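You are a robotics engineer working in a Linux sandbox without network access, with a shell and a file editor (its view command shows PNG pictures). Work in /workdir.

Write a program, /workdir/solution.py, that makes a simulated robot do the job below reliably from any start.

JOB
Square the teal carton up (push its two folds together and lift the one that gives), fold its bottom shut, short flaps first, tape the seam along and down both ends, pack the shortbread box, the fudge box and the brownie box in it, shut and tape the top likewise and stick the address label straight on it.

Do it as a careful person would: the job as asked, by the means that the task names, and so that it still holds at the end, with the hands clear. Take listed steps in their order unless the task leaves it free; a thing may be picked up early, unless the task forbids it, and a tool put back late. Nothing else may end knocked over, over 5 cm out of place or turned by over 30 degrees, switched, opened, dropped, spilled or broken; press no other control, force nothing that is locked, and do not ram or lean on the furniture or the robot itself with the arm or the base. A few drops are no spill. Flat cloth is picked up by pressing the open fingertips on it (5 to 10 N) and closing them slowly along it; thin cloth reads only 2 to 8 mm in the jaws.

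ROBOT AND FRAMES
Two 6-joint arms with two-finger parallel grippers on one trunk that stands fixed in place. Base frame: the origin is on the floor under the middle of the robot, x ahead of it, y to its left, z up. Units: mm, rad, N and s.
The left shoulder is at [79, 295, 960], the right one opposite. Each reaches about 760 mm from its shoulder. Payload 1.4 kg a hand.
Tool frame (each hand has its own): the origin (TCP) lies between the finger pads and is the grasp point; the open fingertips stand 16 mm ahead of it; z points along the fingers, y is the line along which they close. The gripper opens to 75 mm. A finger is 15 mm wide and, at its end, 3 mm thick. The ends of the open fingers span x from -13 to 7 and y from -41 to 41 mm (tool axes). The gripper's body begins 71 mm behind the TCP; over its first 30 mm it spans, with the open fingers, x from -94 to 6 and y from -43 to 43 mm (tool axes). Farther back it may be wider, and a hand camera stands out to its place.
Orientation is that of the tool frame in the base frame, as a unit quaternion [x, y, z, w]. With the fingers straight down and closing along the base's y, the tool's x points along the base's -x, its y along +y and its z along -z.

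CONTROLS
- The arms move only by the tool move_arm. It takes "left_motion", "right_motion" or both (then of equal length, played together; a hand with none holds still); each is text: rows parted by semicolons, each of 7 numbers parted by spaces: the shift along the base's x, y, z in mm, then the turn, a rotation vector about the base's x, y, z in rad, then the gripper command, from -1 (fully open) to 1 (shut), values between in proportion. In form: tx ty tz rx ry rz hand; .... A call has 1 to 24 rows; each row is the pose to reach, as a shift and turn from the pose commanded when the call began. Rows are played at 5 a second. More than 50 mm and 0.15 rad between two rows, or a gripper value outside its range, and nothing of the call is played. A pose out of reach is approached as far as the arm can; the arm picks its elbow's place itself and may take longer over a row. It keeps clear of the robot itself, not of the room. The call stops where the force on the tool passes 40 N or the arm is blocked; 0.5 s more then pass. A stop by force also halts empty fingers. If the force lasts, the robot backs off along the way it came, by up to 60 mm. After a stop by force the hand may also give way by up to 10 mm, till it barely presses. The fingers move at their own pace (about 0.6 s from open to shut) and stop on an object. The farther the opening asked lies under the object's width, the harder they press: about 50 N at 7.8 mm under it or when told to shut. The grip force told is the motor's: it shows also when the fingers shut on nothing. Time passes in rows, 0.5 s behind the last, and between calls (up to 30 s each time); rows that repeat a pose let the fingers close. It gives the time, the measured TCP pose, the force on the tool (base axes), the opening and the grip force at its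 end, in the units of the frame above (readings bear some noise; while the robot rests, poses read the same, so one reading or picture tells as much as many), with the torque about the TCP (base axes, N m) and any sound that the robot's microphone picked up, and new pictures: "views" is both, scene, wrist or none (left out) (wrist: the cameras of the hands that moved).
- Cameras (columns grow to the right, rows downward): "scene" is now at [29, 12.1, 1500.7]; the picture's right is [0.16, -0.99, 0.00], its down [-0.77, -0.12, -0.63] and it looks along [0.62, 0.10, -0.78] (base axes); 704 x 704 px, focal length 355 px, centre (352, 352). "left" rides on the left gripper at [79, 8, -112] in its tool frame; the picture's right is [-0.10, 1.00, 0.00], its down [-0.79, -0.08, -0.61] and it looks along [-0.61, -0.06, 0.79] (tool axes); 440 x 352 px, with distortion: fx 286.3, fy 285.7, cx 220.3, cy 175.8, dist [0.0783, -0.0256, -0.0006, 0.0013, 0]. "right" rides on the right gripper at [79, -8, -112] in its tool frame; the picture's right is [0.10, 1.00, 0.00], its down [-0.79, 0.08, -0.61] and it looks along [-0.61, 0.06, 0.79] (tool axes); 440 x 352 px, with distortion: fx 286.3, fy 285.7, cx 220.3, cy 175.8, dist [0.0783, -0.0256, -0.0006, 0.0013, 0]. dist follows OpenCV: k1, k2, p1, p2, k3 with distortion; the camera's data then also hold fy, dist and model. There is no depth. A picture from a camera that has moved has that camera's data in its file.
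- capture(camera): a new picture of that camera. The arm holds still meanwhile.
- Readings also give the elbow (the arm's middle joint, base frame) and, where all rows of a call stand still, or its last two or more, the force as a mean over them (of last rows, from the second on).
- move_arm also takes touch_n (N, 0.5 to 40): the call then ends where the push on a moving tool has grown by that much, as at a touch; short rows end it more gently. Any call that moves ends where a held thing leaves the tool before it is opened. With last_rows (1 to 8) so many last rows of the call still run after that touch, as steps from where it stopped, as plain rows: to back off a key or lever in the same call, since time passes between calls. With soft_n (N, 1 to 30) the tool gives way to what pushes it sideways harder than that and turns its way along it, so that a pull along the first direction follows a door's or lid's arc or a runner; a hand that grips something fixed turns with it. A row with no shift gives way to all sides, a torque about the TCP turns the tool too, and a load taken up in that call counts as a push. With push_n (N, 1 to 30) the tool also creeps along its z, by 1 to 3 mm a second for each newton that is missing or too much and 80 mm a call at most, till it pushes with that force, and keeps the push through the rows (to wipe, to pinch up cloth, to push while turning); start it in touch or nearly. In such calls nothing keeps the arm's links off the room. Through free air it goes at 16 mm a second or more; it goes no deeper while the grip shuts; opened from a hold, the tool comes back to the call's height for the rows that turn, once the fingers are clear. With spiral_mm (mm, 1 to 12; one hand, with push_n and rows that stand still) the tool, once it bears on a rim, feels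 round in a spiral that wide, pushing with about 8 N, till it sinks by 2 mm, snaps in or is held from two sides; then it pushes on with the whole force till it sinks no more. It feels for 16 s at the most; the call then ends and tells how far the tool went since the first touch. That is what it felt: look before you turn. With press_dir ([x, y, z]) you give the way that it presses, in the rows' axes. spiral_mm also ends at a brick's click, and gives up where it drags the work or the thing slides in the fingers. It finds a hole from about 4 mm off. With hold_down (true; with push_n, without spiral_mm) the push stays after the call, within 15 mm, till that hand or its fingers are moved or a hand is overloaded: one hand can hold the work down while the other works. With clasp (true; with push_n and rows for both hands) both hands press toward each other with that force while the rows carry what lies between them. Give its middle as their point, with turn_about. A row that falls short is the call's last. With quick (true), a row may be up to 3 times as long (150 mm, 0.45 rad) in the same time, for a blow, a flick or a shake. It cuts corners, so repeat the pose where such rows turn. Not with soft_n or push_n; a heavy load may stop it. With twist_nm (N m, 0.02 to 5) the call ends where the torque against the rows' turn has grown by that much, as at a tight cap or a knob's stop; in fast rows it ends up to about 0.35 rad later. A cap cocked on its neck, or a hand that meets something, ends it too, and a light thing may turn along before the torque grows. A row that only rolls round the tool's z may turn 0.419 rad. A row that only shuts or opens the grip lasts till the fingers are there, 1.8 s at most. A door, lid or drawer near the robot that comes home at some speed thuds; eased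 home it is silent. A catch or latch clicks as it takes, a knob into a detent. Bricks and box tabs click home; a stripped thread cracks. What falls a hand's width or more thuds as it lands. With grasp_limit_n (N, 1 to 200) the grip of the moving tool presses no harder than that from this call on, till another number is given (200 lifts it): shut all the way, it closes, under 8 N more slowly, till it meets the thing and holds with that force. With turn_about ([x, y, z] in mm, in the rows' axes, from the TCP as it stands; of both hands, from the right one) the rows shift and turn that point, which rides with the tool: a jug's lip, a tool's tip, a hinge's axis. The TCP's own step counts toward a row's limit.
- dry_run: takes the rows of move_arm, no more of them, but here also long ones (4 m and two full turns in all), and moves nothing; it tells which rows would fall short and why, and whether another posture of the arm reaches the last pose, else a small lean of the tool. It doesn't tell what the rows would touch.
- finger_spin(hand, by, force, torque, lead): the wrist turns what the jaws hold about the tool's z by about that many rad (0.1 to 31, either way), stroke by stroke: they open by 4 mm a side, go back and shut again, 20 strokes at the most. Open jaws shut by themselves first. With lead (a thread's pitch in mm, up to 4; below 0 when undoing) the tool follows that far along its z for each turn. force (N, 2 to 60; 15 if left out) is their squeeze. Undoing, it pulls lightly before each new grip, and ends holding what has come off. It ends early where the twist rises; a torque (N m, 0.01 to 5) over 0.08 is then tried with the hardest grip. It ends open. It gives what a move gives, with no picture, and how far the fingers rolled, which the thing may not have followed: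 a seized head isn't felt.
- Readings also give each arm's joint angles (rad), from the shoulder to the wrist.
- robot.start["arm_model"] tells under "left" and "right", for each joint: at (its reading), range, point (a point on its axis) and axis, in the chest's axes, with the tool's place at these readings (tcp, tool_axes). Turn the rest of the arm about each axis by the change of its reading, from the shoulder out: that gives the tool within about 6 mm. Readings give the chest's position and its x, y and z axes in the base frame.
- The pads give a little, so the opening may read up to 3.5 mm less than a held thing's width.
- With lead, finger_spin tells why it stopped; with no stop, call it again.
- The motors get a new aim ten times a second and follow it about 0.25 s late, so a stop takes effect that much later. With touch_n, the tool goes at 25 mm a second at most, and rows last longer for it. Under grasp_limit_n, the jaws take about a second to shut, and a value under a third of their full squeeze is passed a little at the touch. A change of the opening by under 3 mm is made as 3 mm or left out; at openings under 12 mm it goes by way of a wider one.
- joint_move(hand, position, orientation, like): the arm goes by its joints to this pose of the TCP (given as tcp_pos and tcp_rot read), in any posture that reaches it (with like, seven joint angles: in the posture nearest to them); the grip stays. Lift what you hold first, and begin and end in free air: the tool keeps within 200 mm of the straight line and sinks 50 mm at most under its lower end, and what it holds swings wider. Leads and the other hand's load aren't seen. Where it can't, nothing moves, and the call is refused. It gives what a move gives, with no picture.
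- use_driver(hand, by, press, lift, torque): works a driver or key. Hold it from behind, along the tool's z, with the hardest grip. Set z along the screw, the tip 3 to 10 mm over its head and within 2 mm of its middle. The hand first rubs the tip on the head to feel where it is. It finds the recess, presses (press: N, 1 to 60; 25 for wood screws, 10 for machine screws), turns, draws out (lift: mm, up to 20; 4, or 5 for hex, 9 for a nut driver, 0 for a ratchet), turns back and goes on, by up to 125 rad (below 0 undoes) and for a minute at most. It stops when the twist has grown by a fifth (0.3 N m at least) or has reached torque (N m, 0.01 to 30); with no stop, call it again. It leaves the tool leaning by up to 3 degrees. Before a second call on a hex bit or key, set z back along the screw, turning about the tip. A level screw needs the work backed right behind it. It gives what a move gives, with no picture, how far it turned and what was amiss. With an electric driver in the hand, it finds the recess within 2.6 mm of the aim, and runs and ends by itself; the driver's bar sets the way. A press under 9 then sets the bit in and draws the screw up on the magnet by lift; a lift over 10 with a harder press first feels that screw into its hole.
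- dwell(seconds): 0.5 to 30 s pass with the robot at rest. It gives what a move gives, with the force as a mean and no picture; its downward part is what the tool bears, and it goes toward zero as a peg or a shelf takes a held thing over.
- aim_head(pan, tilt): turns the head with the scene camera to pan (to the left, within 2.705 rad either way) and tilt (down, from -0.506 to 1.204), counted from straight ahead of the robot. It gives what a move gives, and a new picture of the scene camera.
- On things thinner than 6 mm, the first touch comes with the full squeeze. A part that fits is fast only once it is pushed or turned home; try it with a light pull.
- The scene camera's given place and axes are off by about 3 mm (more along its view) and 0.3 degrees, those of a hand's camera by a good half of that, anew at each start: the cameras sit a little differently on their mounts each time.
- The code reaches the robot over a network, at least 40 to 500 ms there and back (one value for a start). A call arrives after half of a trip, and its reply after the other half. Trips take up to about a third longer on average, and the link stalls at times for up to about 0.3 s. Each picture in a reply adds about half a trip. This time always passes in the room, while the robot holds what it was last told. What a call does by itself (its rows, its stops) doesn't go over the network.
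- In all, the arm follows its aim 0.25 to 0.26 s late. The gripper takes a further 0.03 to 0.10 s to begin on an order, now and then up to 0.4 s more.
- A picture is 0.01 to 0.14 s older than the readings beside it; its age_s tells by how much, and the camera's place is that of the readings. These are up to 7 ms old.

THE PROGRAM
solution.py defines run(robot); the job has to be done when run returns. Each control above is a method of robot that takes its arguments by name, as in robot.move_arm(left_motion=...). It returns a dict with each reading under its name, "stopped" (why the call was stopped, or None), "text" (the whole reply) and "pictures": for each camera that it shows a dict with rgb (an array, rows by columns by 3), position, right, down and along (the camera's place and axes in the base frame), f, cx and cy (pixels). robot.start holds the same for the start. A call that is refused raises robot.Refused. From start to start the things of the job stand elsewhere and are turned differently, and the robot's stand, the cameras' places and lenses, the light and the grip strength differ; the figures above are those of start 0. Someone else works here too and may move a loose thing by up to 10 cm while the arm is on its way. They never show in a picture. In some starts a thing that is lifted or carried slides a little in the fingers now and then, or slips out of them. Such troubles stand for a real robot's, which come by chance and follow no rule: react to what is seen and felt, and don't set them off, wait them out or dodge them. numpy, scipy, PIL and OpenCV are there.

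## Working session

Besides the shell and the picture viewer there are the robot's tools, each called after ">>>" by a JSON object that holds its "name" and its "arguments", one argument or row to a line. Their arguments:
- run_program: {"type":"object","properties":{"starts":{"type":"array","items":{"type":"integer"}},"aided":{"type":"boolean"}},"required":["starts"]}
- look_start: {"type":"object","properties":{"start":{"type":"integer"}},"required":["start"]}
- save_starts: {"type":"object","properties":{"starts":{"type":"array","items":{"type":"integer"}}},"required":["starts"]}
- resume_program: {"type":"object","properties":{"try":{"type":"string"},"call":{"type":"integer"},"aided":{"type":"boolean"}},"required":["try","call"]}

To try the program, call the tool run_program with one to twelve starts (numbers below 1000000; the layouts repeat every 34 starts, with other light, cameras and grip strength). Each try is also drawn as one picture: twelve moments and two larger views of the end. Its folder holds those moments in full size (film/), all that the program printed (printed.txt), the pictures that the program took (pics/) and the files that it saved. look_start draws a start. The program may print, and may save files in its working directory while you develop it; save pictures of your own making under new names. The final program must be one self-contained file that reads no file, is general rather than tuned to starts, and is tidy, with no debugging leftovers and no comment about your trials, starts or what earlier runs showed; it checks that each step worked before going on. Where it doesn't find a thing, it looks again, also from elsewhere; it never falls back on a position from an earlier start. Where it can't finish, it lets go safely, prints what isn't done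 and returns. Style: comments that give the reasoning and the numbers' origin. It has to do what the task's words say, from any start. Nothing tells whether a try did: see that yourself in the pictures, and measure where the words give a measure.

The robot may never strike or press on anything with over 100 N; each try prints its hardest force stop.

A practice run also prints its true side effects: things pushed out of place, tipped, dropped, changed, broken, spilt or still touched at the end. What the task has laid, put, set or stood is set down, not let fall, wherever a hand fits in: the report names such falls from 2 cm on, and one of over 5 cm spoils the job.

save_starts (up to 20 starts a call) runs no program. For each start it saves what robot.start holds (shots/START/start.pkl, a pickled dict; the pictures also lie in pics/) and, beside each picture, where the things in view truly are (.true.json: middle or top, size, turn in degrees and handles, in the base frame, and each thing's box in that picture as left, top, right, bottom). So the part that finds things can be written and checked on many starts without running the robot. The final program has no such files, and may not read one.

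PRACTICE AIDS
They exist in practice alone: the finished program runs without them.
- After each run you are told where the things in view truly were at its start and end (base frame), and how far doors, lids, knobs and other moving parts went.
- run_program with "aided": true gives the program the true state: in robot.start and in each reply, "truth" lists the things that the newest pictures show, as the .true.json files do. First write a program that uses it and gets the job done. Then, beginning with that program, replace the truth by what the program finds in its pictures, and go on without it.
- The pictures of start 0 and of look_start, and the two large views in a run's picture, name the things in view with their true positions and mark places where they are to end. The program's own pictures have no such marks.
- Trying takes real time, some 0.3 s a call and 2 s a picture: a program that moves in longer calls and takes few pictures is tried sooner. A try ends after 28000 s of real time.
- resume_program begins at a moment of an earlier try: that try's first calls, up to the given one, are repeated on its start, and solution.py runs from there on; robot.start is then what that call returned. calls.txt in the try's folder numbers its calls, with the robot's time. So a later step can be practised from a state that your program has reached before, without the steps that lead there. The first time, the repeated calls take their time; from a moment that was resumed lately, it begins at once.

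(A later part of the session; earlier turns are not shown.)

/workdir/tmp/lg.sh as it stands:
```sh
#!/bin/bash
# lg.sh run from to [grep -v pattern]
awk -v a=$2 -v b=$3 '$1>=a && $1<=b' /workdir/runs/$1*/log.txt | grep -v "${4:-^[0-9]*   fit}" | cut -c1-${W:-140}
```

>>> {"name": "run_program", "arguments": {
  "starts": [173,186,193,179,175,183,198,180,174,187,192,195],
  "aided": true
}}

```text
start 173: the program ran to its end; ended at 1929 s after 721 calls; force stops 0; side effects: none; picture: runs/123_start173/film.png
truly, at the start (base frame, mm): teal carton middle [375.0, -205.0, 742.0], turned -90.0 degrees; shortbread box middle [281.0, -4.0, 759.0], turned 100.0 degrees; teal carton inside top [330.0, -205.0, 818.0], turned -90.0 degrees; fudge box middle [406.0, -51.0, 756.0], turned -8.0 degrees; brownie box middle [560.0, -170.0, 758.0], turned -90.0 degrees; address label middle [493.0, 45.0, 815.0], turned -90.0 degrees; swirl lollipop middle [348.0, 258.0, 779.0], turned -90.0 degrees; teal carton left bottom flap middle [290.0, -175.0, 748.0], turned to 0.0 degrees (shut 90.0, open 0.0); teal carton front bottom flap middle [286.0, -205.0, 742.0], turned to 0.0 degrees (shut 90.0, open 0.0); peppermint stick middle [301.0, 258.0, 772.0], turned 0.0 degrees; teal carton left wall middle [375.0, -175.0, 748.0], turned to 2.0 degrees (shut 90.0, open 0.0); red-dotted tree biscuit middle [455.0, 192.0, 779.0], turned 0.0 degrees; teal carton back bottom flap middle [286.0, -355.0, 751.0], turned to 0.0 degrees (shut 90.0, open 0.0); teal carton back wall middle [375.0, -355.0, 751.0], turned to 178.0 degrees (shut 90.0, open 0.0); teal carton left top flap middle [460.0, -175.0, 748.0], turned to 0.0 degrees (shut 90.0, open 0.0); teal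 carton front top flap middle [464.0, -205.0, 742.0], turned to 0.0 degrees (shut 90.0, open 0.0)
truly, at the end (base frame, mm): address label middle [423.0, -224.0, 845.0], turned -147.0 degrees; red tape gun middle [406.0, -577.0, 769.0], turned 4.0 degrees
truly, parts that move: teal carton left bottom flap turns from 90 (shut) to 0 (open) degrees: 0 at the start, 0 to 141.7 on the way, 89.7 at the end; teal carton front bottom flap turns from 90 (shut) to 0 (open) degrees: 0 at the start, -7.4 to 90.3 on the way, 90 at the end; teal carton left wall turns from 90 (shut) to 0 (open) degrees: 2 at the start, 2 to 135 on the way, 90.2 at the end; teal carton back bottom flap turns from 90 (shut) to 0 (open) degrees: 0 at the start, -58.1 to 90.3 on the way, 90 at the end; teal carton back wall turns from 90 (shut) to 0 (open) degrees: 178 at the start, 45 to 178 on the way, 89.8 at the end; teal carton left top flap turns from 90 (shut) to 0 (open) degrees: 0 at the start, -1.5 to 136.4 on the way, 90 at the end; teal carton front top flap turns from 90 (shut) to 0 (open) degrees: 0 at the start, -20.6 to 90.3 on the way, 90.2 at the end; teal carton back top flap turns from 90 (shut) to 0 (open) degrees: 0 at the start, -12.4 to 90.3 on the way, 90.3 at the end
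trying again: the brownie box was not found
trying again: the brownie box was not found
trying again: stopped in row 7 (right hand): the held thing left the tool; the commanded pose is now the measured one
1:230 2:286 3:342 4:420 5:491 6:524 7:560 8:633 9:690 10:697 11:720

start 186: the program ran to its end; ended at 1767 s after 705 calls; force stops 0; side effects: none; picture: runs/123_start186/film.png
truly, at the start (base frame, mm): shortbread box middle [311.0, 18.0, 759.0], turned 13.0 degrees; teal carton inside top [392.0, -159.0, 818.0], turned -90.0 degrees; fudge box middle [439.0, 23.0, 756.0], turned 52.0 degrees; brownie box middle [595.0, -134.0, 758.0], turned -91.0 degrees; address label middle [528.0, 56.0, 815.0], turned -87.0 degrees; teal carton back bottom flap middle [348.0, -309.0, 751.0], turned to 0.0 degrees (shut 90.0, open 0.0); teal carton front bottom flap middle [348.0, -159.0, 742.0], turned to 0.0 degrees (shut 90.0, open 0.0); swirl lollipop middle [398.0, 368.0, 779.0], turned -90.0 degrees; teal carton left bottom flap middle [352.0, -129.0, 748.0], turned to 0.0 degrees (shut 90.0, open 0.0); teal carton back wall middle [437.0, -309.0, 751.0], turned to 178.0 degrees (shut 90.0, open 0.0); swirl lollipop middle [398.0, 308.0, 779.0], turned -90.0 degrees; peppermint stick middle [351.0, 308.0, 772.0], turned 0.0 degrees; teal carton left wall middle [437.0, -129.0, 748.0], turned to 2.0 degrees (shut 90.0, open 0.0); gingerbread roof middle [505.0, 374.0, 792.0], turned 0.0 degrees; teal carton back top flap middle [526.0, -309.0, 751.0], turned to 0.0 degrees (shut 90.0, open 0.0); teal carton front top flap middle [525.0, -159.0, 742.0], turned to 0.0 degrees (shut 90.0, open 0.0)
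truly, at the end (base frame, mm): address label middle [451.0, -185.0, 845.0], turned -131.0 degrees; red tape gun middle [498.0, -514.0, 769.0], turned -7.0 degrees
truly, parts that move: teal carton back bottom flap turns from 90 (shut) to 0 (open) degrees: 0 at the start, -58.6 to 90.3 on the way, 90 at the end; teal carton front bottom flap turns from 90 (shut) to 0 (open) degrees: 0 at the start, -7.5 to 90.3 on the way, 90 at the end; teal carton left bottom flap turns from 90 (shut) to 0 (open) degrees: 0 at the start, 0 to 139.6 on the way, 89.7 at the end; teal carton back wall turns from 90 (shut) to 0 (open) degrees: 178 at the start, 45 to 178 on the way, 89.8 at the end; teal carton left wall turns from 90 (shut) to 0 (open) degrees: 2 at the start, 2 to 135 on the way, 90.2 at the end; teal carton back top flap turns from 90 (shut) to 0 (open) degrees: 0 at the start, -12 to 90.3 on the way, 90.3 at the end; teal carton front top flap turns from 90 (shut) to 0 (open) degrees: 0 at the start, -3 to 90.3 on the way, 90.2 at the end; teal carton left top flap turns from 90 (shut) to 0 (open) degrees: 0 at the start, -1.9 to 136.3 on the way, 90 at the end
trying again: the finger slipped off the flap
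trying again: the finger slipped off the flap
trying again: the finger slipped off the flap
1:91 2:133 3:281 4:360 5:474 6:508 7:543 8:617 9:674 10:681 11:704

start 193: the program ran to its end; ended at 1515 s after 592 calls; force stops 0; side effects: none; picture: runs/123_start193/film.png
truly, at the start (base frame, mm): shortbread box middle [411.0, -19.0, 759.0], turned -103.0 degrees; teal carton inside top [477.0, -219.0, 818.0], turned -97.0 degrees; fudge box middle [563.0, 2.0, 756.0], turned 142.0 degrees; brownie box middle [699.0, -109.0, 758.0], turned -78.0 degrees; address label middle [661.0, 76.0, 815.0], turned -83.0 degrees; teal carton back bottom flap middle [416.0, -363.0, 751.0], turned to 0.0 degrees (shut 90.0, open 0.0); teal carton front bottom flap middle [433.0, -214.0, 742.0], turned to 0.0 degrees (shut 90.0, open 0.0); teal carton left bottom flap middle [441.0, -184.0, 748.0], turned to 0.0 degrees (shut 90.0, open 0.0); swirl lollipop middle [498.0, 318.0, 779.0], turned -90.0 degrees; peppermint stick middle [451.0, 258.0, 772.0], turned 0.0 degrees; teal carton back wall middle [504.0, -373.0, 751.0], turned to 178.0 degrees (shut 90.0, open 0.0); swirl lollipop middle [498.0, 258.0, 779.0], turned -90.0 degrees; teal carton left wall middle [525.0, -194.0, 748.0], turned to 2.0 degrees (shut 90.0, open 0.0); gingerbread roof middle [605.0, 324.0, 792.0], turned 0.0 degrees; teal carton back top flap middle [592.0, -383.0, 751.0], turned to 0.0 degrees (shut 90.0, open 0.0); teal carton left top flap middle [610.0, -204.0, 748.0], turned to 0.0 degrees (shut 90.0, open 0.0)
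truly, at the end (base frame, mm): address label middle [473.0, -172.0, 845.0], turned -133.0 degrees
truly, parts that move: teal carton back bottom flap turns from 90 (shut) to 0 (open) degrees: 0 at the start, -59.7 to 90.3 on the way, 90 at the end; teal carton front bottom flap turns from 90 (shut) to 0 (open) degrees: 0 at the start, -9.8 to 90.3 on the way, 90 at the end; teal carton left bottom flap turns from 90 (shut) to 0 (open) degrees: 0 at the start, 0 to 148.7 on the way, 89.7 at the end; teal carton back wall turns from 90 (shut) to 0 (open) degrees: 178 at the start, 45 to 178 on the way, 90.3 at the end; teal carton left wall turns from 90 (shut) to 0 (open) degrees: 2 at the start, 2 to 135 on the way, 89.7 at the end; teal carton back top flap turns from 90 (shut) to 0 (open) degrees: 0 at the start, -10.1 to 90.3 on the way, 90.3 at the end; teal carton left top flap turns from 90 (shut) to 0 (open) degrees: 0 at the start, -0.8 to 134.2 on the way, 90 at the end; teal carton front top flap turns from 90 (shut) to 0 (open) degrees: 0 at the start, -1.9 to 90.3 on the way, 90.2 at the end
1:76 2:178 3:230 4:309 5:365 6:398 7:435 8:505 9:561 10:568 11:591

start 179: the program ran to its end; ended at 1644 s after 628 calls; force stops 0; side effects: oc gun on the floor; picture: runs/123_start179/film.png
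truly, at the start (base frame, mm): teal carton middle [375.0, -105.0, 742.0], turned -90.0 degrees; shortbread box middle [317.0, 45.0, 759.0], turned 176.0 degrees; teal carton inside top [330.0, -105.0, 818.0], turned -90.0 degrees; fudge box middle [397.0, 161.0, 756.0], turned -13.0 degrees; brownie box middle [560.0, -70.0, 758.0], turned -90.0 degrees; address label middle [493.0, 145.0, 815.0], turned -90.0 degrees; teal carton back wall middle [375.0, -255.0, 751.0], turned to 178.0 degrees (shut 90.0, open 0.0); teal carton back bottom flap middle [286.0, -255.0, 751.0], turned to 0.0 degrees (shut 90.0, open 0.0); teal carton left wall middle [375.0, -75.0, 748.0], turned to 2.0 degrees (shut 90.0, open 0.0); teal carton front bottom flap middle [286.0, -105.0, 742.0], turned to 0.0 degrees (shut 90.0, open 0.0); teal carton left bottom flap middle [290.0, -75.0, 748.0], turned to 0.0 degrees (shut 90.0, open 0.0); teal carton back top flap middle [464.0, -255.0, 751.0], turned to 0.0 degrees (shut 90.0, open 0.0); teal carton front top flap middle [464.0, -105.0, 742.0], turned to 0.0 degrees (shut 90.0, open 0.0); teal carton left top flap middle [460.0, -75.0, 748.0], turned to 0.0 degrees (shut 90.0, open 0.0); red-dotted tree biscuit middle [455.0, 292.0, 779.0], turned 0.0 degrees; label feeder middle [531.0, 145.0, 777.0], turned -90.0 degrees
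truly, at the end (base frame, mm): teal carton front top flap middle [424.0, -198.0, 843.0], turned to 90.2 degrees (shut 90.0, open 0.0); teal carton back top flap middle [480.0, -144.0, 843.0], turned to 90.3 degrees (shut 90.0, open 0.0); teal carton right top flap middle [404.0, -122.0, 839.0], turned to 90.0 degrees (shut 90.0, open 0.0); teal carton back wall middle [507.0, -118.0, 792.0], turned to 89.9 degrees (shut 90.0, open 0.0); teal carton right wall middle [377.0, -95.0, 792.0], turned to 90.1 degrees (shut 90.0, open 0.0); carton leaflet middle [694.0, -129.0, 873.0], turned -89.0 degrees
truly, parts that move: teal carton back wall turns from 90 (shut) to 0 (open) degrees: 178 at the start, 45 to 178 on the way, 89.9 at the end; teal carton back bottom flap turns from 90 (shut) to 0 (open) degrees: 0 at the start, -58.6 to 90.3 on the way, 90.2 at the end; teal carton left wall turns from 90 (shut) to 0 (open) degrees: 2 at the start, 2 to 135 on the way, 90.1 at the end; teal carton front bottom flap turns from 90 (shut) to 0 (open) degrees: 0 at the start, -3.2 to 90.3 on the way, 90.2 at the end; teal carton left bottom flap turns from 90 (shut) to 0 (open) degrees: 0 at the start, 0 to 140.6 on the way, 89.7 at the end; teal carton back top flap turns from 90 (shut) to 0 (open) degrees: 0 at the start, -10.3 to 90.3 on the way, 90.3 at the end; teal carton front top flap turns from 90 (shut) to 0 (open) degrees: 0 at the start, -3.6 to 90.3 on the way, 90.2 at the end; teal carton left top flap turns from 90 (shut) to 0 (open) degrees: 0 at the start, -0.1 to 136.4 on the way, 90 at the end
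trying again: stopped in row 4 (right hand): the held thing left the tool; the commanded pose is now the measured one
trying again: stopped in row 4 (right hand): the held thing left the tool; the commanded pose is now the measured one
trying again: the tape gun was not found
trying again: the tape gun was not found
TROUBLE Trouble('the tape gun was not found') [('tape', 2613), ('look', 2606), ('locate', 2031)]
1:72 2:115 3:170 4:242 5:298 6:331 7:404 8:482

start 175: the program ran to its end; ended at 1781 s after 667 calls; force stops 0; side effects: none; picture: runs/123_start175/film.png
truly, at the start (base frame, mm): teal carton middle [470.0, -224.0, 742.0], turned -59.0 degrees; shortbread box middle [450.0, 98.0, 759.0], turned 26.0 degrees; teal carton inside top [431.0, -246.0, 818.0], turned -59.0 degrees; fudge box middle [550.0, -24.0, 756.0], turned -90.0 degrees; brownie box middle [689.0, -85.0, 758.0], turned -82.0 degrees; address label middle [649.0, 80.0, 815.0], turned -110.0 degrees; teal carton left bottom flap middle [381.0, -241.0, 748.0], turned to 0.0 degrees (shut 90.0, open 0.0); teal carton front bottom flap middle [393.0, -269.0, 742.0], turned to 0.0 degrees (shut 90.0, open 0.0); teal carton left wall middle [454.0, -198.0, 748.0], turned to 2.0 degrees (shut 90.0, open 0.0); peppermint stick middle [451.0, 258.0, 772.0], turned 0.0 degrees; swirl lollipop middle [498.0, 258.0, 779.0], turned -90.0 degrees; teal carton left top flap middle [527.0, -154.0, 748.0], turned to 0.0 degrees (shut 90.0, open 0.0); teal carton front top flap middle [546.0, -178.0, 742.0], turned to 0.0 degrees (shut 90.0, open 0.0); teal carton back bottom flap middle [470.0, -398.0, 751.0], turned to 0.0 degrees (shut 90.0, open 0.0); swirl lollipop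 middle [498.0, 318.0, 779.0], turned -90.0 degrees; teal carton back wall middle [547.0, -352.0, 751.0], turned to 178.0 degrees (shut 90.0, open 0.0)
truly, at the end (base frame, mm): address label middle [479.0, -167.0, 845.0], turned -130.0 degrees
truly, parts that move: teal carton left bottom flap turns from 90 (shut) to 0 (open) degrees: 0 at the start, 0 to 141.1 on the way, 89.7 at the end; teal carton front bottom flap turns from 90 (shut) to 0 (open) degrees: 0 at the start, -3.1 to 90.3 on the way, 90.2 at the end; teal carton left wall turns from 90 (shut) to 0 (open) degrees: 2 at the start, 2 to 135 on the way, 90.4 at the end; teal carton left top flap turns from 90 (shut) to 0 (open) degrees: 0 at the start, -0.2 to 136.3 on the way, 90 at the end; teal carton front top flap turns from 90 (shut) to 0 (open) degrees: 0 at the start, -1.5 to 90.3 on the way, 90.2 at the end; teal carton back bottom flap turns from 90 (shut) to 0 (open) degrees: 0 at the start, -58.7 to 90.3 on the way, 90.2 at the end; teal carton back wall turns from 90 (shut) to 0 (open) degrees: 178 at the start, 45 to 178 on the way, 89.6 at the end; teal carton back top flap turns from 90 (shut) to 0 (open) degrees: 0 at the start, -14.2 to 90.3 on the way, 90.3 at the end
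trying again: the finger slipped off the flap
trying again: stopped in row 6 (right hand): the held thing left the tool; the commanded pose is now the measured one
trying again: a flap could not be bent
1:75 2:150 3:234 4:306 5:362 6:394 7:495 8:580 9:636 10:643 11:666

start 183: the program ran to its end; ended at 1160 s after 438 calls; force stops 0; side effects: oc carton right is still touched; oc gun is still touched; picture: runs/123_start183/film.png
truly, at the start (base frame, mm): teal carton middle [375.0, -205.0, 742.0], turned -90.0 degrees; shortbread box middle [329.0, 86.0, 759.0], turned -27.0 degrees; teal carton inside top [330.0, -205.0, 818.0], turned -90.0 degrees; fudge box middle [404.0, -41.0, 756.0], turned -17.0 degrees; brownie box middle [560.0, -170.0, 758.0], turned -90.0 degrees; address label middle [493.0, 45.0, 815.0], turned -90.0 degrees; teal carton back bottom flap middle [286.0, -355.0, 751.0], turned to 0.0 degrees (shut 90.0, open 0.0); teal carton back wall middle [375.0, -355.0, 751.0], turned to 178.0 degrees (shut 90.0, open 0.0); teal carton front bottom flap middle [286.0, -205.0, 742.0], turned to 0.0 degrees (shut 90.0, open 0.0); teal carton left bottom flap middle [290.0, -175.0, 748.0], turned to 0.0 degrees (shut 90.0, open 0.0); teal carton left wall middle [375.0, -175.0, 748.0], turned to 2.0 degrees (shut 90.0, open 0.0); teal carton back top flap middle [464.0, -355.0, 751.0], turned to 0.0 degrees (shut 90.0, open 0.0); teal carton front top flap middle [464.0, -205.0, 742.0], turned to 0.0 degrees (shut 90.0, open 0.0); swirl lollipop middle [348.0, 258.0, 779.0], turned -90.0 degrees; teal carton left top flap middle [460.0, -175.0, 748.0], turned to 0.0 degrees (shut 90.0, open 0.0); peppermint stick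 middle [301.0, 258.0, 772.0], turned 0.0 degrees
truly, at the end (base frame, mm): teal carton middle [530.0, -148.0, 866.0], turned 127.0 degrees; teal carton inside top [469.0, -195.0, 911.0], turned 127.0 degrees; red tape gun middle [613.0, -385.0, 1003.0], turned 123.0 degrees; teal carton back bottom flap middle [438.0, -218.0, 917.0], turned to 90.2 degrees (shut 90.0, open 0.0); teal carton front bottom flap middle [499.0, -171.0, 917.0], turned to 90.3 degrees (shut 90.0, open 0.0); teal carton back wall middle [407.0, -242.0, 866.0], turned to 89.9 degrees (shut 90.0, open 0.0); teal carton left bottom flap middle [510.0, -250.0, 913.0], turned to 90.1 degrees (shut 90.0, open 0.0); teal carton left wall middle [533.0, -280.0, 866.0], turned to 90.1 degrees (shut 90.0, open 0.0); carton leaflet middle [699.0, -227.0, 873.0], turned -89.0 degrees; window handle middle [879.0, -494.0, 1327.0], turned to 0.0 degrees (shut 0.0, open 90.0)
truly, parts that move: teal carton back bottom flap turns from 90 (shut) to 0 (open) degrees: 0 at the start, -58.7 to 90.3 on the way, 90.2 at the end; teal carton back wall turns from 90 (shut) to 0 (open) degrees: 178 at the start, 45 to 178 on the way, 89.9 at the end; teal carton front bottom flap turns from 90 (shut) to 0 (open) degrees: 0 at the start, -8.3 to 90.3 on the way, 90.3 at the end; teal carton left bottom flap turns from 90 (shut) to 0 (open) degrees: 0 at the start, 0 to 149.8 on the way, 90.1 at the end; teal carton left wall turns from 90 (shut) to 0 (open) degrees: 2 at the start, 2 to 135 on the way, 90.1 at the end; teal carton back top flap turns from 90 (shut) to 0 (open) degrees: 0 at the start, -4.1 to 0.8 on the way, -0.4 at the end; teal carton front top flap turns from 90 (shut) to 0 (open) degrees: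 0 at the start, 0 to 5.3 on the way, 1.4 at the end; teal carton left top flap turns from 90 (shut) to 0 (open) degrees: 0 at the start, -1.5 to 1.6 on the way, 1.2 at the end
trying again: the finger slipped off the flap
trying again: the long flaps are not shut
trying again: stopped in row 7 (right hand): the held thing left the tool; the commanded pose is now the measured one
trying again: the long flaps are not shut
TROUBLE Trouble('the long flaps are not shut') [('tape', 2613), ('strip', 2611), ('shut_long', 2531)]
1:84 2:125 3:216 4:296

start 198: the program ran to its end; ended at 1742 s after 618 calls; force stops 0; side effects: none; picture: runs/123_start198/film.png
truly, at the start (base frame, mm): teal carton middle [345.0, -118.0, 742.0], turned -88.0 degrees; shortbread box middle [317.0, 170.0, 759.0], turned 78.0 degrees; teal carton inside top [300.0, -120.0, 818.0], turned -88.0 degrees; fudge box middle [417.0, 128.0, 756.0], turned 70.0 degrees; brownie box middle [604.0, -102.0, 758.0], turned -88.0 degrees; address label middle [517.0, 82.0, 815.0], turned -84.0 degrees; teal carton left wall middle [344.0, -88.0, 748.0], turned to 2.0 degrees (shut 90.0, open 0.0); teal carton left bottom flap middle [259.0, -92.0, 748.0], turned to 0.0 degrees (shut 90.0, open 0.0); teal carton front bottom flap middle [256.0, -122.0, 742.0], turned to 0.0 degrees (shut 90.0, open 0.0); teal carton left top flap middle [429.0, -85.0, 748.0], turned to 0.0 degrees (shut 90.0, open 0.0); teal carton back wall middle [351.0, -268.0, 751.0], turned to 178.0 degrees (shut 90.0, open 0.0); teal carton back bottom flap middle [263.0, -272.0, 751.0], turned to 0.0 degrees (shut 90.0, open 0.0); teal carton front top flap middle [434.0, -115.0, 742.0], turned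 to 0.0 degrees (shut 90.0, open 0.0); teal carton back top flap middle [440.0, -265.0, 751.0], turned to 0.0 degrees (shut 90.0, open 0.0); peppermint stick middle [351.0, 358.0, 772.0], turned 0.0 degrees; swirl lollipop middle [398.0, 358.0, 779.0], turned -90.0 degrees
truly, at the end (base frame, mm): address label middle [451.0, -174.0, 845.0], turned -133.0 degrees
truly, parts that move: teal carton left wall turns from 90 (shut) to 0 (open) degrees: 2 at the start, 2 to 135 on the way, 90.2 at the end; teal carton left bottom flap turns from 90 (shut) to 0 (open) degrees: 0 at the start, 0 to 140.8 on the way, 89.7 at the end; teal carton front bottom flap turns from 90 (shut) to 0 (open) degrees: 0 at the start, -7.6 to 90.3 on the way, 89.9 at the end; teal carton left top flap turns from 90 (shut) to 0 (open) degrees: 0 at the start, 0 to 136.3 on the way, 90 at the end; teal carton back wall turns from 90 (shut) to 0 (open) degrees: 178 at the start, 45 to 178 on the way, 89.8 at the end; teal carton back bottom flap turns from 90 (shut) to 0 (open) degrees: 0 at the start, -58.9 to 90.3 on the way, 90.1 at the end; teal carton front top flap turns from 90 (shut) to 0 (open) degrees: 0 at the start, -3.3 to 90.3 on the way, 90.2 at the end; teal carton back top flap turns from 90 (shut) to 0 (open) degrees: 0 at the start, -11.4 to 90.3 on the way, 90.3 at the end
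1:90 2:121 3:176 4:255 5:366 6:399 7:458 8:531 9:587 10:594 11:617

start 180: the program ran to its end; ended at 1542 s after 611 calls; force stops 0; side effects: none; picture: runs/123_start180/film.png
truly, at the start (base frame, mm): shortbread box middle [348.0, 77.0, 759.0], turned 86.0 degrees; teal carton inside top [465.0, -162.0, 818.0], turned -104.0 degrees; fudge box middle [449.0, 125.0, 756.0], turned -93.0 degrees; brownie box middle [470.0, 0.0, 758.0], turned 3.0 degrees; address label middle [556.0, 82.0, 815.0], turned -87.0 degrees; swirl lollipop middle [448.0, 368.0, 779.0], turned -90.0 degrees; peppermint stick middle [401.0, 308.0, 772.0], turned 0.0 degrees; swirl lollipop middle [448.0, 308.0, 779.0], turned -90.0 degrees; teal carton back bottom flap middle [386.0, -296.0, 751.0], turned to 0.0 degrees (shut 90.0, open 0.0); teal carton front bottom flap middle [422.0, -151.0, 742.0], turned to 0.0 degrees (shut 90.0, open 0.0); teal carton left bottom flap middle [433.0, -123.0, 748.0], turned to 0.0 degrees (shut 90.0, open 0.0); gingerbread roof middle [555.0, 374.0, 792.0], turned 0.0 degrees; teal carton back wall middle [473.0, -318.0, 751.0], turned to 178.0 degrees (shut 90.0, open 0.0); gingerbread roof middle [555.0, 330.0, 792.0], turned 0.0 degrees; biscuit holder middle [510.0, 308.0, 755.0], turned -90.0 degrees; teal carton left wall middle [516.0, -143.0, 748.0], turned to 2.0 degrees (shut 90.0, open 0.0)
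truly, at the end (base frame, mm): address label middle [439.0, -166.0, 845.0], turned -129.0 degrees; red tape gun middle [516.0, -529.0, 769.0], turned 8.0 degrees
truly, parts that move: teal carton back bottom flap turns from 90 (shut) to 0 (open) degrees: 0 at the start, -59.4 to 90.3 on the way, 90.1 at the end; teal carton front bottom flap turns from 90 (shut) to 0 (open) degrees: 0 at the start, -10 to 90.3 on the way, 90 at the end; teal carton left bottom flap turns from 90 (shut) to 0 (open) degrees: 0 at the start, 0 to 147.6 on the way, 89.7 at the end; teal carton back wall turns from 90 (shut) to 0 (open) degrees: 178 at the start, 45 to 178 on the way, 89.8 at the end; teal carton left wall turns from 90 (shut) to 0 (open) degrees: 2 at the start, 2 to 135 on the way, 90.2 at the end; teal carton left top flap turns from 90 (shut) to 0 (open) degrees: 0 at the start, -1.5 to 136.5 on the way, 90 at the end; teal carton front top flap turns from 90 (shut) to 0 (open) degrees: 0 at the start, -4.5 to 90.3 on the way, 90.2 at the end; teal carton back top flap turns from 90 (shut) to 0 (open) degrees: 0 at the start, -13 to 90.3 on the way, 90.3 at the end
trying again: the finger slipped off the flap
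trying again: the fudge box has moved
1:82 2:111 3:198 4:277 5:333 6:366 7:448 8:525 9:580 10:587 11:610

start 174: the program ran to its end; ended at 1349 s after 515 calls; force stops 0; side effects: oc fudge is still touched; oc fudge was dropped, not set down; fudge box was let fall 15 cm into its place; picture: runs/123_start174/film.png
truly, at the start (base frame, mm): teal carton middle [371.0, -35.0, 742.0], turned -87.0 degrees; shortbread box middle [317.0, 213.0, 759.0], turned -123.0 degrees; teal carton inside top [326.0, -38.0, 818.0], turned -87.0 degrees; fudge box middle [477.0, 236.0, 756.0], turned 49.0 degrees; brownie box middle [599.0, 20.0, 758.0], turned -90.0 degrees; address label middle [566.0, 211.0, 815.0], turned -89.0 degrees; swirl lollipop middle [398.0, 408.0, 779.0], turned -90.0 degrees; red tape gun middle [463.0, -420.0, 769.0], turned -6.0 degrees; peppermint stick middle [351.0, 408.0, 772.0], turned 0.0 degrees; red-dotted tree biscuit middle [505.0, 342.0, 779.0], turned 0.0 degrees; teal carton right bottom flap middle [296.0, -220.0, 744.0], turned to -0.0 degrees (shut 90.0, open 0.0); green-dotted tree biscuit middle [505.0, 386.0, 783.0], turned 0.0 degrees; teal carton back bottom flap middle [290.0, -190.0, 751.0], turned to 0.0 degrees (shut 90.0, open 0.0); teal carton right wall middle [381.0, -215.0, 744.0], turned to 2.0 degrees (shut 90.0, open 0.0); swirl lollipop middle [398.0, 468.0, 779.0], turned -90.0 degrees; biscuit holder middle [460.0, 408.0, 755.0], turned -90.0 degrees
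truly, at the end (base frame, mm): teal carton middle [423.0, -194.0, 792.0], turned 135.0 degrees; fudge box middle [330.0, 57.0, 764.0], turned -42.0 degrees; brownie box middle [417.0, 156.0, 758.0], turned -58.0 degrees; teal carton right wall middle [403.0, -63.0, 792.0], turned to 89.9 degrees (shut 90.0, open 0.0); teal carton right top flap middle [403.0, -63.0, 877.0], turned to -0.7 degrees (shut 90.0, open 0.0); teal carton back wall middle [533.0, -86.0, 792.0], turned to 90.1 degrees (shut 90.0, open 0.0); teal carton front top flap middle [423.0, -194.0, 881.0], turned to -0.7 degrees (shut 90.0, open 0.0); label feeder middle [604.0, 212.0, 777.0], turned -89.0 degrees
truly, parts that move: teal carton right bottom flap turns from 90 (shut) to 0 (open) degrees: -0 at the start, -2.4 to 135.1 on the way, 89.9 at the end; teal carton back bottom flap turns from 90 (shut) to 0 (open) degrees: 0 at the start, -59.6 to 90.4 on the way, 90.2 at the end; teal carton right wall turns from 90 (shut) to 0 (open) degrees: 2 at the start, 2 to 90.2 on the way, 89.9 at the end; teal carton left bottom flap turns from 90 (shut) to 0 (open) degrees: 0 at the start, 0 to 138.9 on the way, 89.9 at the end; teal carton left wall turns from 90 (shut) to 0 (open) degrees: 2 at the start, 2 to 135 on the way, 89.9 at the end; teal carton front bottom flap turns from 90 (shut) to 0 (open) degrees: 0 at the start, 0 to 90.3 on the way, 90.2 at the end; teal carton left top flap turns from 90 (shut) to 0 (open) degrees: 0 at the start, -0.1 to 0 on the way, -0.1 at the end; teal carton front top flap turns from 90 (shut) to 0 (open) degrees: 0 at the start, -0.7 to 2.6 on the way, -0.7 at the end
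trying again: stopped in row 9 (right hand): the held thing left the tool; the commanded pose is now the measured one
trying again: the fudge box is not in the jaws
trying again: the fudge box is not in the jaws
TROUBLE Trouble('the fudge box is not in the jaws') [('pack', 2712), ('pack_box', 2686), ('grab', 2199), ('hold', 1990)]
1:86 2:121 3:170 4:235 5:347 6:379

start 187: the program ran to its end; ended at 1574 s after 574 calls; force stops 0; side effects: none; picture: runs/123_start187/film.png
truly, at the start (base frame, mm): teal carton middle [376.0, -120.0, 742.0], turned -58.0 degrees; shortbread box middle [300.0, 181.0, 759.0], turned -85.0 degrees; teal carton inside top [339.0, -144.0, 818.0], turned -58.0 degrees; fudge box middle [431.0, 108.0, 756.0], turned -120.0 degrees; brownie box middle [596.0, -51.0, 758.0], turned -93.0 degrees; address label middle [530.0, 109.0, 815.0], turned -99.0 degrees; teal carton left bottom flap middle [288.0, -140.0, 748.0], turned to 0.0 degrees (shut 90.0, open 0.0); teal carton left top flap middle [432.0, -49.0, 748.0], turned to 0.0 degrees (shut 90.0, open 0.0); teal carton front bottom flap middle [301.0, -168.0, 742.0], turned to 0.0 degrees (shut 90.0, open 0.0); teal carton left wall middle [360.0, -95.0, 748.0], turned to 2.0 degrees (shut 90.0, open 0.0); teal carton front top flap middle [451.0, -73.0, 742.0], turned to 0.0 degrees (shut 90.0, open 0.0); label feeder middle [568.0, 104.0, 777.0], turned -99.0 degrees; swirl lollipop middle [398.0, 358.0, 779.0], turned -90.0 degrees; peppermint stick middle [351.0, 358.0, 772.0], turned 0.0 degrees; teal carton back bottom flap middle [381.0, -295.0, 751.0], turned to 0.0 degrees (shut 90.0, open 0.0); red-dotted tree biscuit middle [505.0, 292.0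, 779.0], turned 0.0 degrees
truly, at the end (base frame, mm): address label middle [453.0, -171.0, 845.0], turned -131.0 degrees
truly, parts that move: teal carton left bottom flap turns from 90 (shut) to 0 (open) degrees: 0 at the start, 0 to 148.4 on the way, 89.7 at the end; teal carton left top flap turns from 90 (shut) to 0 (open) degrees: 0 at the start, -0.4 to 136.3 on the way, 90 at the end; teal carton front bottom flap turns from 90 (shut) to 0 (open) degrees: 0 at the start, -5.2 to 90.3 on the way, 90 at the end; teal carton left wall turns from 90 (shut) to 0 (open) degrees: 2 at the start, 2 to 135 on the way, 90.1 at the end; teal carton front top flap turns from 90 (shut) to 0 (open) degrees: 0 at the start, -4.3 to 90.3 on the way, 90.2 at the end; teal carton back bottom flap turns from 90 (shut) to 0 (open) degrees: 0 at the start, -62.6 to 90.3 on the way, 90 at the end; teal carton back wall turns from 90 (shut) to 0 (open) degrees: 178 at the start, 45 to 178 on the way, 89.9 at the end; teal carton back top flap turns from 90 (shut) to 0 (open) degrees: 0 at the start, -13.2 to 90.3 on the way, 90.3 at the end
trying again: the finger slipped off the flap
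1:76 2:106 3:193 4:266 5:322 6:355 7:412 8:487 9:543 10:550 11:573

start 192: the program ran to its end; ended at 1361 s after 528 calls; force stops 0; side effects: none; picture: runs/123_start192/film.png
truly, at the start (base frame, mm): teal carton middle [370.0, -179.0, 742.0], turned -54.0 degrees; shortbread box middle [319.0, 118.0, 759.0], turned 136.0 degrees; teal carton inside top [334.0, -205.0, 818.0], turned -54.0 degrees; fudge box middle [460.0, 30.0, 756.0], turned 75.0 degrees; brownie box middle [599.0, -75.0, 758.0], turned -97.0 degrees; address label middle [541.0, 118.0, 815.0], turned -81.0 degrees; swirl lollipop middle [398.0, 368.0, 779.0], turned -90.0 degrees; peppermint stick middle [351.0, 308.0, 772.0], turned 0.0 degrees; swirl lollipop middle [398.0, 308.0, 779.0], turned -90.0 degrees; teal carton back wall middle [458.0, -300.0, 751.0], turned to 178.0 degrees (shut 90.0, open 0.0); teal carton left wall middle [352.0, -155.0, 748.0], turned to 2.0 degrees (shut 90.0, open 0.0); teal carton front bottom flap middle [298.0, -231.0, 742.0], turned to 0.0 degrees (shut 90.0, open 0.0); teal carton back bottom flap middle [386.0, -353.0, 751.0], turned to 0.0 degrees (shut 90.0, open 0.0); teal carton left bottom flap middle [283.0, -204.0, 748.0], turned to 0.0 degrees (shut 90.0, open 0.0); teal carton front top flap middle [442.0, -127.0, 742.0], turned to 0.0 degrees (shut 90.0, open 0.0); teal carton back top flap middle [530.0, -248.0, 751.0], turned to 0.0 degrees (shut 90.0, open 0.0)
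truly, at the end (base frame, mm): teal carton middle [432.0, -187.0, 792.0], turned 135.0 degrees; brownie box middle [630.0, -71.0, 758.0], turned -87.0 degrees; address label middle [541.0, 118.0, 815.0], turned -81.0 degrees; red tape gun middle [475.0, -501.0, 769.0], turned 44.0 degrees; teal carton left top flap middle [563.0, -208.0, 877.0], turned to -1.5 degrees (shut 90.0, open 0.0); teal carton front top flap middle [432.0, -187.0, 881.0], turned to 0.6 degrees (shut 90.0, open 0.0); teal carton left wall middle [562.0, -208.0, 792.0], turned to 90.0 degrees (shut 90.0, open 0.0); teal carton front bottom flap middle [459.0, -160.0, 742.0], turned to 90.2 degrees (shut 90.0, open 0.0); carton leaflet middle [754.0, -181.0, 873.0], turned -90.0 degrees; teal carton back top flap middle [540.0, -78.0, 881.0], turned to 0.1 degrees (shut 90.0, open 0.0); teal carton back wall middle [540.0, -78.0, 792.0], turned to 90.0 degrees (shut 90.0, open 0.0); teal carton right top flap middle [410.0, -58.0, 877.0], turned to 0.3 degrees (shut 90.0, open 0.0)
truly, parts that move: teal carton back wall turns from 90 (shut) to 0 (open) degrees: 178 at the start, 45 to 178 on the way, 90 at the end; teal carton left wall turns from 90 (shut) to 0 (open) degrees: 2 at the start, 2 to 135 on the way, 90 at the end; teal carton front bottom flap turns from 90 (shut) to 0 (open) degrees: 0 at the start, -0.3 to 90.3 on the way, 90.2 at the end; teal carton back bottom flap turns from 90 (shut) to 0 (open) degrees: 0 at the start, -59 to 90.4 on the way, 90.2 at the end; teal carton left bottom flap turns from 90 (shut) to 0 (open) degrees: 0 at the start, 0 to 150.7 on the way, 89.9 at the end; teal carton front top flap turns from 90 (shut) to 0 (open) degrees: 0 at the start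, 0 to 2.8 on the way, 0.6 at the end; teal carton back top flap turns from 90 (shut) to 0 (open) degrees: 0 at the start, -13.6 to 1.7 on the way, 0.1 at the end; teal carton left top flap turns from 90 (shut) to 0 (open) degrees: 0 at the start, -1.5 to 0 on the way, -1.5 at the end
trying again: the brownie box has moved
trying again: the brownie box was not found
trying again: the brownie box was not found
TROUBLE Trouble('the brownie box was not found') [('pack', 2712), ('look', 2707), ('locate', 2031)]
1:146 2:177 3:228 4:294 5:351 6:384

start 195: the program ran to its end; ended at 482 s after 196 calls; force stops 5, the hardest at 54 N; side effects: none; picture: runs/123_start195/film.png
truly, at the start (base frame, mm): shortbread box middle [320.0, 70.0, 759.0], turned -90.0 degrees; teal carton inside top [380.0, -155.0, 818.0], turned -90.0 degrees; fudge box middle [420.0, 112.0, 756.0], turned 123.0 degrees; brownie box middle [610.0, -120.0, 758.0], turned -90.0 degrees; address label middle [543.0, 95.0, 815.0], turned -90.0 degrees; swirl lollipop middle [398.0, 368.0, 779.0], turned -90.0 degrees; swirl lollipop middle [398.0, 308.0, 779.0], turned -90.0 degrees; peppermint stick middle [351.0, 308.0, 772.0], turned 0.0 degrees; teal carton back bottom flap middle [336.0, -305.0, 751.0], turned to 0.0 degrees (shut 90.0, open 0.0); teal carton front bottom flap middle [336.0, -155.0, 742.0], turned to 0.0 degrees (shut 90.0, open 0.0); teal carton left bottom flap middle [340.0, -125.0, 748.0], turned to 0.0 degrees (shut 90.0, open 0.0); teal carton back wall middle [425.0, -305.0, 751.0], turned to 178.0 degrees (shut 90.0, open 0.0); teal carton left wall middle [425.0, -125.0, 748.0], turned to 2.0 degrees (shut 90.0, open 0.0); gingerbread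 roof middle [505.0, 374.0, 792.0], turned 0.0 degrees; gingerbread roof middle [505.0, 330.0, 792.0], turned 0.0 degrees; biscuit holder middle [460.0, 308.0, 755.0], turned -90.0 degrees
truly, at the end (base frame, mm): teal carton middle [489.0, -148.0, 742.0], turned -92.0 degrees; shortbread box middle [320.0, 70.0, 759.0], turned -90.0 degrees; teal carton inside top [444.0, -146.0, 818.0], turned -92.0 degrees; brownie box middle [293.0, -475.0, 758.0], turned 78.0 degrees; address label middle [543.0, 95.0, 815.0], turned -90.0 degrees; teal carton left wall middle [490.0, -118.0, 748.0], turned to 2.0 degrees (shut 90.0, open 0.0); teal carton left bottom flap middle [406.0, -114.0, 748.0], turned to 0.3 degrees (shut 90.0, open 0.0); teal carton back bottom flap middle [394.0, -294.0, 751.0], turned to 0.5 degrees (shut 90.0, open 0.0); teal carton front bottom flap middle [400.0, -144.0, 742.0], turned to 0.0 degrees (shut 90.0, open 0.0); teal carton left top flap middle [575.0, -122.0, 748.0], turned to 0.2 degrees (shut 90.0, open 0.0); teal carton front top flap middle [578.0, -152.0, 742.0], turned to 0.0 degrees (shut 90.0, open 0.0); teal carton right bottom flap middle [396.0, -324.0, 744.0], turned to -0.1 degrees (shut 90.0, open 0.0); teal carton back wall middle [483.0, -298.0, 751.0], turned to 178.0 degrees (shut 90.0, open 0.0); teal carton back top flap middle [571.0, -302.0, 751.0], turned to 0.0 degrees (shut 90.0, open 0.0); label feeder middle [581.0, 95.0, 777.0], turned -90.0 degrees; carton leaflet middle [739.0, -180.0, 873.0], turned -90.0 degrees
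truly, parts that move: teal carton back bottom flap turns from 90 (shut) to 0 (open) degrees: 0 at the start, 0 to 0.5 on the way, 0.5 at the end; teal carton front bottom flap turns from 90 (shut) to 0 (open) degrees: 0 at the start, 0 to 0 on the way, 0 at the end; teal carton left bottom flap turns from 90 (shut) to 0 (open) degrees: 0 at the start, 0 to 0.3 on the way, 0.3 at the end; teal carton back wall turns from 90 (shut) to 0 (open) degrees: 178 at the start, 178 to 178 on the way, 178 at the end; teal carton left wall turns from 90 (shut) to 0 (open) degrees: 2 at the start, 2 to 2 on the way, 2 at the end; teal carton left top flap turns from 90 (shut) to 0 (open) degrees: 0 at the start, 0 to 0.3 on the way, 0.2 at the end; teal carton front top flap turns from 90 (shut) to 0 (open) degrees: 0 at the start, 0 to 0 on the way, 0 at the end; teal carton back top flap turns from 90 (shut) to 0 (open) degrees: 0 at the start, 0 to 0 on the way, 0 at the end
trying again: stopped in row 2 (right hand): the force on the tool passed its limit at 48 N (the readings are from after the stop); the commanded pose is now the measured one
trying again: stopped in row 3 (left hand): the force on the tool passed its limit at 46 N (the readings are from after the stop); the commanded pose is now the measured one
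trying again: stopped in row 2 (right hand): the force on the tool passed its limit at 54 N (the readings are from after the stop); the commanded pose is now the measured one
trying again: left hand out of reach, approached as far as the arm can: row 22 (row 22: the arm can't take that pose from this posture; short by 14.0 mm and 0.087 rad)
TROUBLE Trouble('stopped in row 2 (right hand): the force on the tool passed its limit at 49 N (the readings are from after the stop); the commanded pose is now the measured one') [('square', 2360), ('swing', 2323), ('pry_flap', 2287), ('move', 334), ('play', 368)]
1:72 2:115
```

```bash
cd /workdir; sed -n 2285,2288p solution.py; W=150 tmp/lg.sh 123_start195 100 200 'XXX' | head -90
```

```text
            aim[2] += np.clip(0.8 * (level - tip()[2]), -2, 3)
            aim = aim + 2 * ahead
            arms.move(right=[low(aim)] * 2)
        arms.move(4, right=low(aim + 15 * ahead))
100 again right brownie box 289,-472,-100 true 293,-475,758,78,0
102   carton 30 1.00 401,-228 y-82 t0 s2 f0,0,0,0 true 407,-232 y-82 t0 s2 f0,0,0,0
102 SLIDE_FLAT
102    plan_slide 51,56,78,66,85,108,87,31,45
115   carton 30 0.98 478,-213 y-91 t0 s2 f0,0,0,0 true 485,-218 y-91 t0 s2 f0,0,0,0
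115 ===== 2 square the carton up 294.5
115 SWING
115 PRY_FLAP
115    plan_pry 38,40,22,27,29,82,21,19,22,20
118   carton 15 0.64 474,-223 y-88 t0 s2 f0,0,0,0 true 484,-218 y-92 t0 s2 f0,0,0,0
118    plan_pry 40,42,27,13,27,68,43,25,37,10
126    ! stopped in row 2 (right hand): the force on the tool passed its limit at 48 N (the readings are from after the stop); the commanded pose is n
126 PRINT trying again: stopped in row 2 (right hand): the force on the tool passed its limit at 48 N (the readings are from after the stop); the comm
126 LET_GO
134   carton 90 0.92 477,-214 y-91 t0 s2 f0,0,-34,0 true 485,-218 y-91 t0 s2 f0,0,-34,0
134   carton 90 0.86 476,-213 y-91 t0 s4 f0,0,-33,0 true 484,-218 y-91 t0 s4 f0,0,-33,0
134   carton 90 0.36 396,-181 y-94 t0 s50 f0,0,-33,0 true 483,-192 y-94 t0 s50 f0,0,-33,0
134   carton 90 0.44 483,-181 y-91 t0 s61 f0,0,-33,0 true 485,-180 y-91 t0 s61 f0,0,-33,0
134   carton 90 0.33 483,-152 y-91 t0 s84 f0,0,-34,0 true 486,-151 y-91 t0 s84 f0,0,-34,0
134   carton 90 0.98 477,-214 y-91 t0 s2 f0,0,0,0 true 485,-218 y-91 t0 s2 f0,0,0,0
134   carton 90 0.18 443,-153 y-41 t1 s84 f1,1,0,2 true 542,-90 y-41 t1 s84 f1,1,0,2
137   carton 12 0.64 478,-224 y-90 t0 s2 f0,0,0,0 true 484,-218 y-92 t0 s2 f0,0,0,0
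137   carton 12 0.50 476,-225 y-91 t0 s2 f0,0,-34,0 true 484,-218 y-92 t0 s2 f0,0,0,0
137   carton 12 0.47 476,-225 y-91 t0 s4 f0,0,-33,0 true 484,-218 y-92 t0 s2 f0,0,0,0
140   carton 30 0.98 478,-214 y-91 t0 s2 f0,0,0,0 true 485,-218 y-91 t0 s2 f0,0,0,0
140 tumbled 478,-214 y-91 t0 s2 f0,0,0,0
140 SWING
140 PRY_FLAP
140    plan_pry 38,38,21,26,29,82,22,18,21,20
142    ! stopped in row 3 (left hand): the force on the tool passed its limit at 46 N (the readings are from after the stop); the commanded pose is no
142    ! left hand out of reach, approached as far as the arm can: row 3 (row 3: the arm is stretched; short by 10.0 mm and 0.017 rad)
142 PRINT trying again: stopped in row 3 (left hand): the force on the tool passed its limit at 46 N (the readings are from after the stop); the comma
142 LET_GO
151   carton 90 0.92 477,-214 y-91 t0 s2 f0,0,-34,0 true 485,-218 y-91 t0 s2 f0,0,-34,0
151   carton 90 0.86 476,-213 y-91 t0 s4 f0,0,-34,0 true 484,-218 y-91 t0 s4 f0,0,-34,0
151   carton 90 0.36 397,-181 y-94 t0 s49 f0,0,-33,0 true 483,-192 y-94 t0 s49 f0,0,-33,0
151   carton 90 0.46 483,-181 y-91 t0 s60 f0,0,-33,0 true 485,-180 y-91 t0 s60 f0,0,-33,0
151   carton 90 0.33 482,-155 y-92 t0 s82 f0,0,-34,0 true 486,-153 y-92 t0 s82 f0,0,-34,0
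151   carton 90 0.98 477,-214 y-91 t0 s2 f0,0,0,0 true 485,-218 y-91 t0 s2 f0,0,0,0
151   carton 90 0.19 443,-153 y-41 t1 s84 f1,0,0,2 true 541,-90 y-41 t1 s84 f1,0,0,2
154   carton 12 0.61 479,-224 y-90 t0 s2 f0,0,0,0 true 484,-218 y-92 t0 s2 f0,0,0,0
154   carton 12 0.48 477,-225 y-91 t0 s2 f0,0,-34,0 true 484,-218 y-92 t0 s2 f0,0,0,0
154   carton 12 0.45 477,-225 y-91 t0 s4 f0,0,-34,0 true 484,-218 y-92 t0 s2 f0,0,0,0
157   carton 30 0.98 477,-214 y-91 t0 s2 f0,0,0,0 true 485,-218 y-91 t0 s2 f0,0,0,0
157 tumbled 477,-214 y-91 t0 s2 f0,0,0,0
157 SWING
157 PRY_FLAP
157    plan_pry 37,40,22,27,29,82,21,19,22,20
160   carton 15 0.66 476,-222 y-88 t0 s2 f0,0,0,0 true 484,-218 y-92 t0 s2 f0,0,0,0
160    plan_pry 36,39,18,20,24,78,20,22,21,19
167    ! stopped in row 2 (right hand): the force on the tool passed its limit at 54 N (the readings are from after the stop); the commanded pose is n
167 PRINT trying again: stopped in row 2 (right hand): the force on the tool passed its limit at 54 N (the readings are from after the stop); the comm
167 LET_GO
172    ! left hand out of reach, approached as far as the arm can: row 22 (row 22: the arm can't take that pose from this posture; short by 14.0 mm an
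172 PRINT trying again: left hand out of reach, approached as far as the arm can: row 22 (row 22: the arm can't take that pose from this posture; shor
172 LET_GO
173    ! stopped in row 1 (left hand): the force on the tool passed its limit at 40 N (the readings are from after the stop); the commanded pose is no
173    ! left hand out of reach, approached as far as the arm can: row 1 (row 1: the arm can't take that pose from this posture; short by 10.0 mm and 
179   carton 90 0.94 478,-216 y-91 t0 s2 f0,0,-34,0 true 486,-221 y-91 t0 s2 f0,0,-34,0
179   carton 90 0.83 476,-215 y-92 t0 s4 f0,0,-34,0 true 486,-221 y-92 t0 s4 f0,0,-34,0
179   carton 90 0.36 397,-183 y-94 t0 s49 f0,0,-33,0 true 484,-195 y-94 t0 s49 f0,0,-33,0
179   carton 90 0.47 483,-184 y-92 t0 s60 f0,0,-33,0 true 487,-183 y-92 t0 s60 f0,0,-33,0
179   carton 90 0.34 483,-156 y-92 t0 s82 f0,0,-34,0 true 488,-156 y-92 t0 s82 f0,0,-34,0
179   carton 90 1.00 478,-216 y-91 t0 s2 f0,0,0,0 true 486,-221 y-91 t0 s2 f0,0,0,0
179   carton 90 0.25 444,-154 y-40 t1 s84 f2,-3,-2,2 true 543,-92 y-40 t1 s84 f2,-3,-2,2
182   carton 12 0.62 479,-225 y-91 t0 s2 f0,0,0,0 true 485,-220 y-92 t0 s2 f0,0,0,0
182   carton 12 0.50 477,-226 y-91 t0 s2 f0,0,-34,0 true 485,-220 y-92 t0 s2 f0,0,0,0
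182   carton 12 0.46 477,-227 y-91 t0 s4 f0,0,-34,0 true 485,-220 y-92 t0 s2 f0,0,0,0
185   carton 30 1.00 478,-216 y-91 t0 s2 f0,0,0,0 true 486,-221 y-91 t0 s2 f0,0,0,0
185 tumbled 478,-216 y-91 t0 s2 f0,0,0,0
185 SWING
185 PRY_FLAP
185    plan_pry 37,36,18,26,29,82,20,21,22,21
188   carton 15 0.69 475,-226 y-88 t0 s2 f0,0,0,0 true 485,-220 y-92 t0 s2 f0,0,0,0
188    plan_pry 31,34,19,21,27,78,19,20,20,17
195    ! stopped in row 2 (right hand): the force on the tool passed its limit at 49 N (the readings are from after the stop); the commanded pose is n
195 PRINT TROUBLE Trouble('stopped in row 2 (right hand): the force on the tool passed its limit at 49 N (the readings are from after the stop); the c
195 PRINT 1:72 2:115
```

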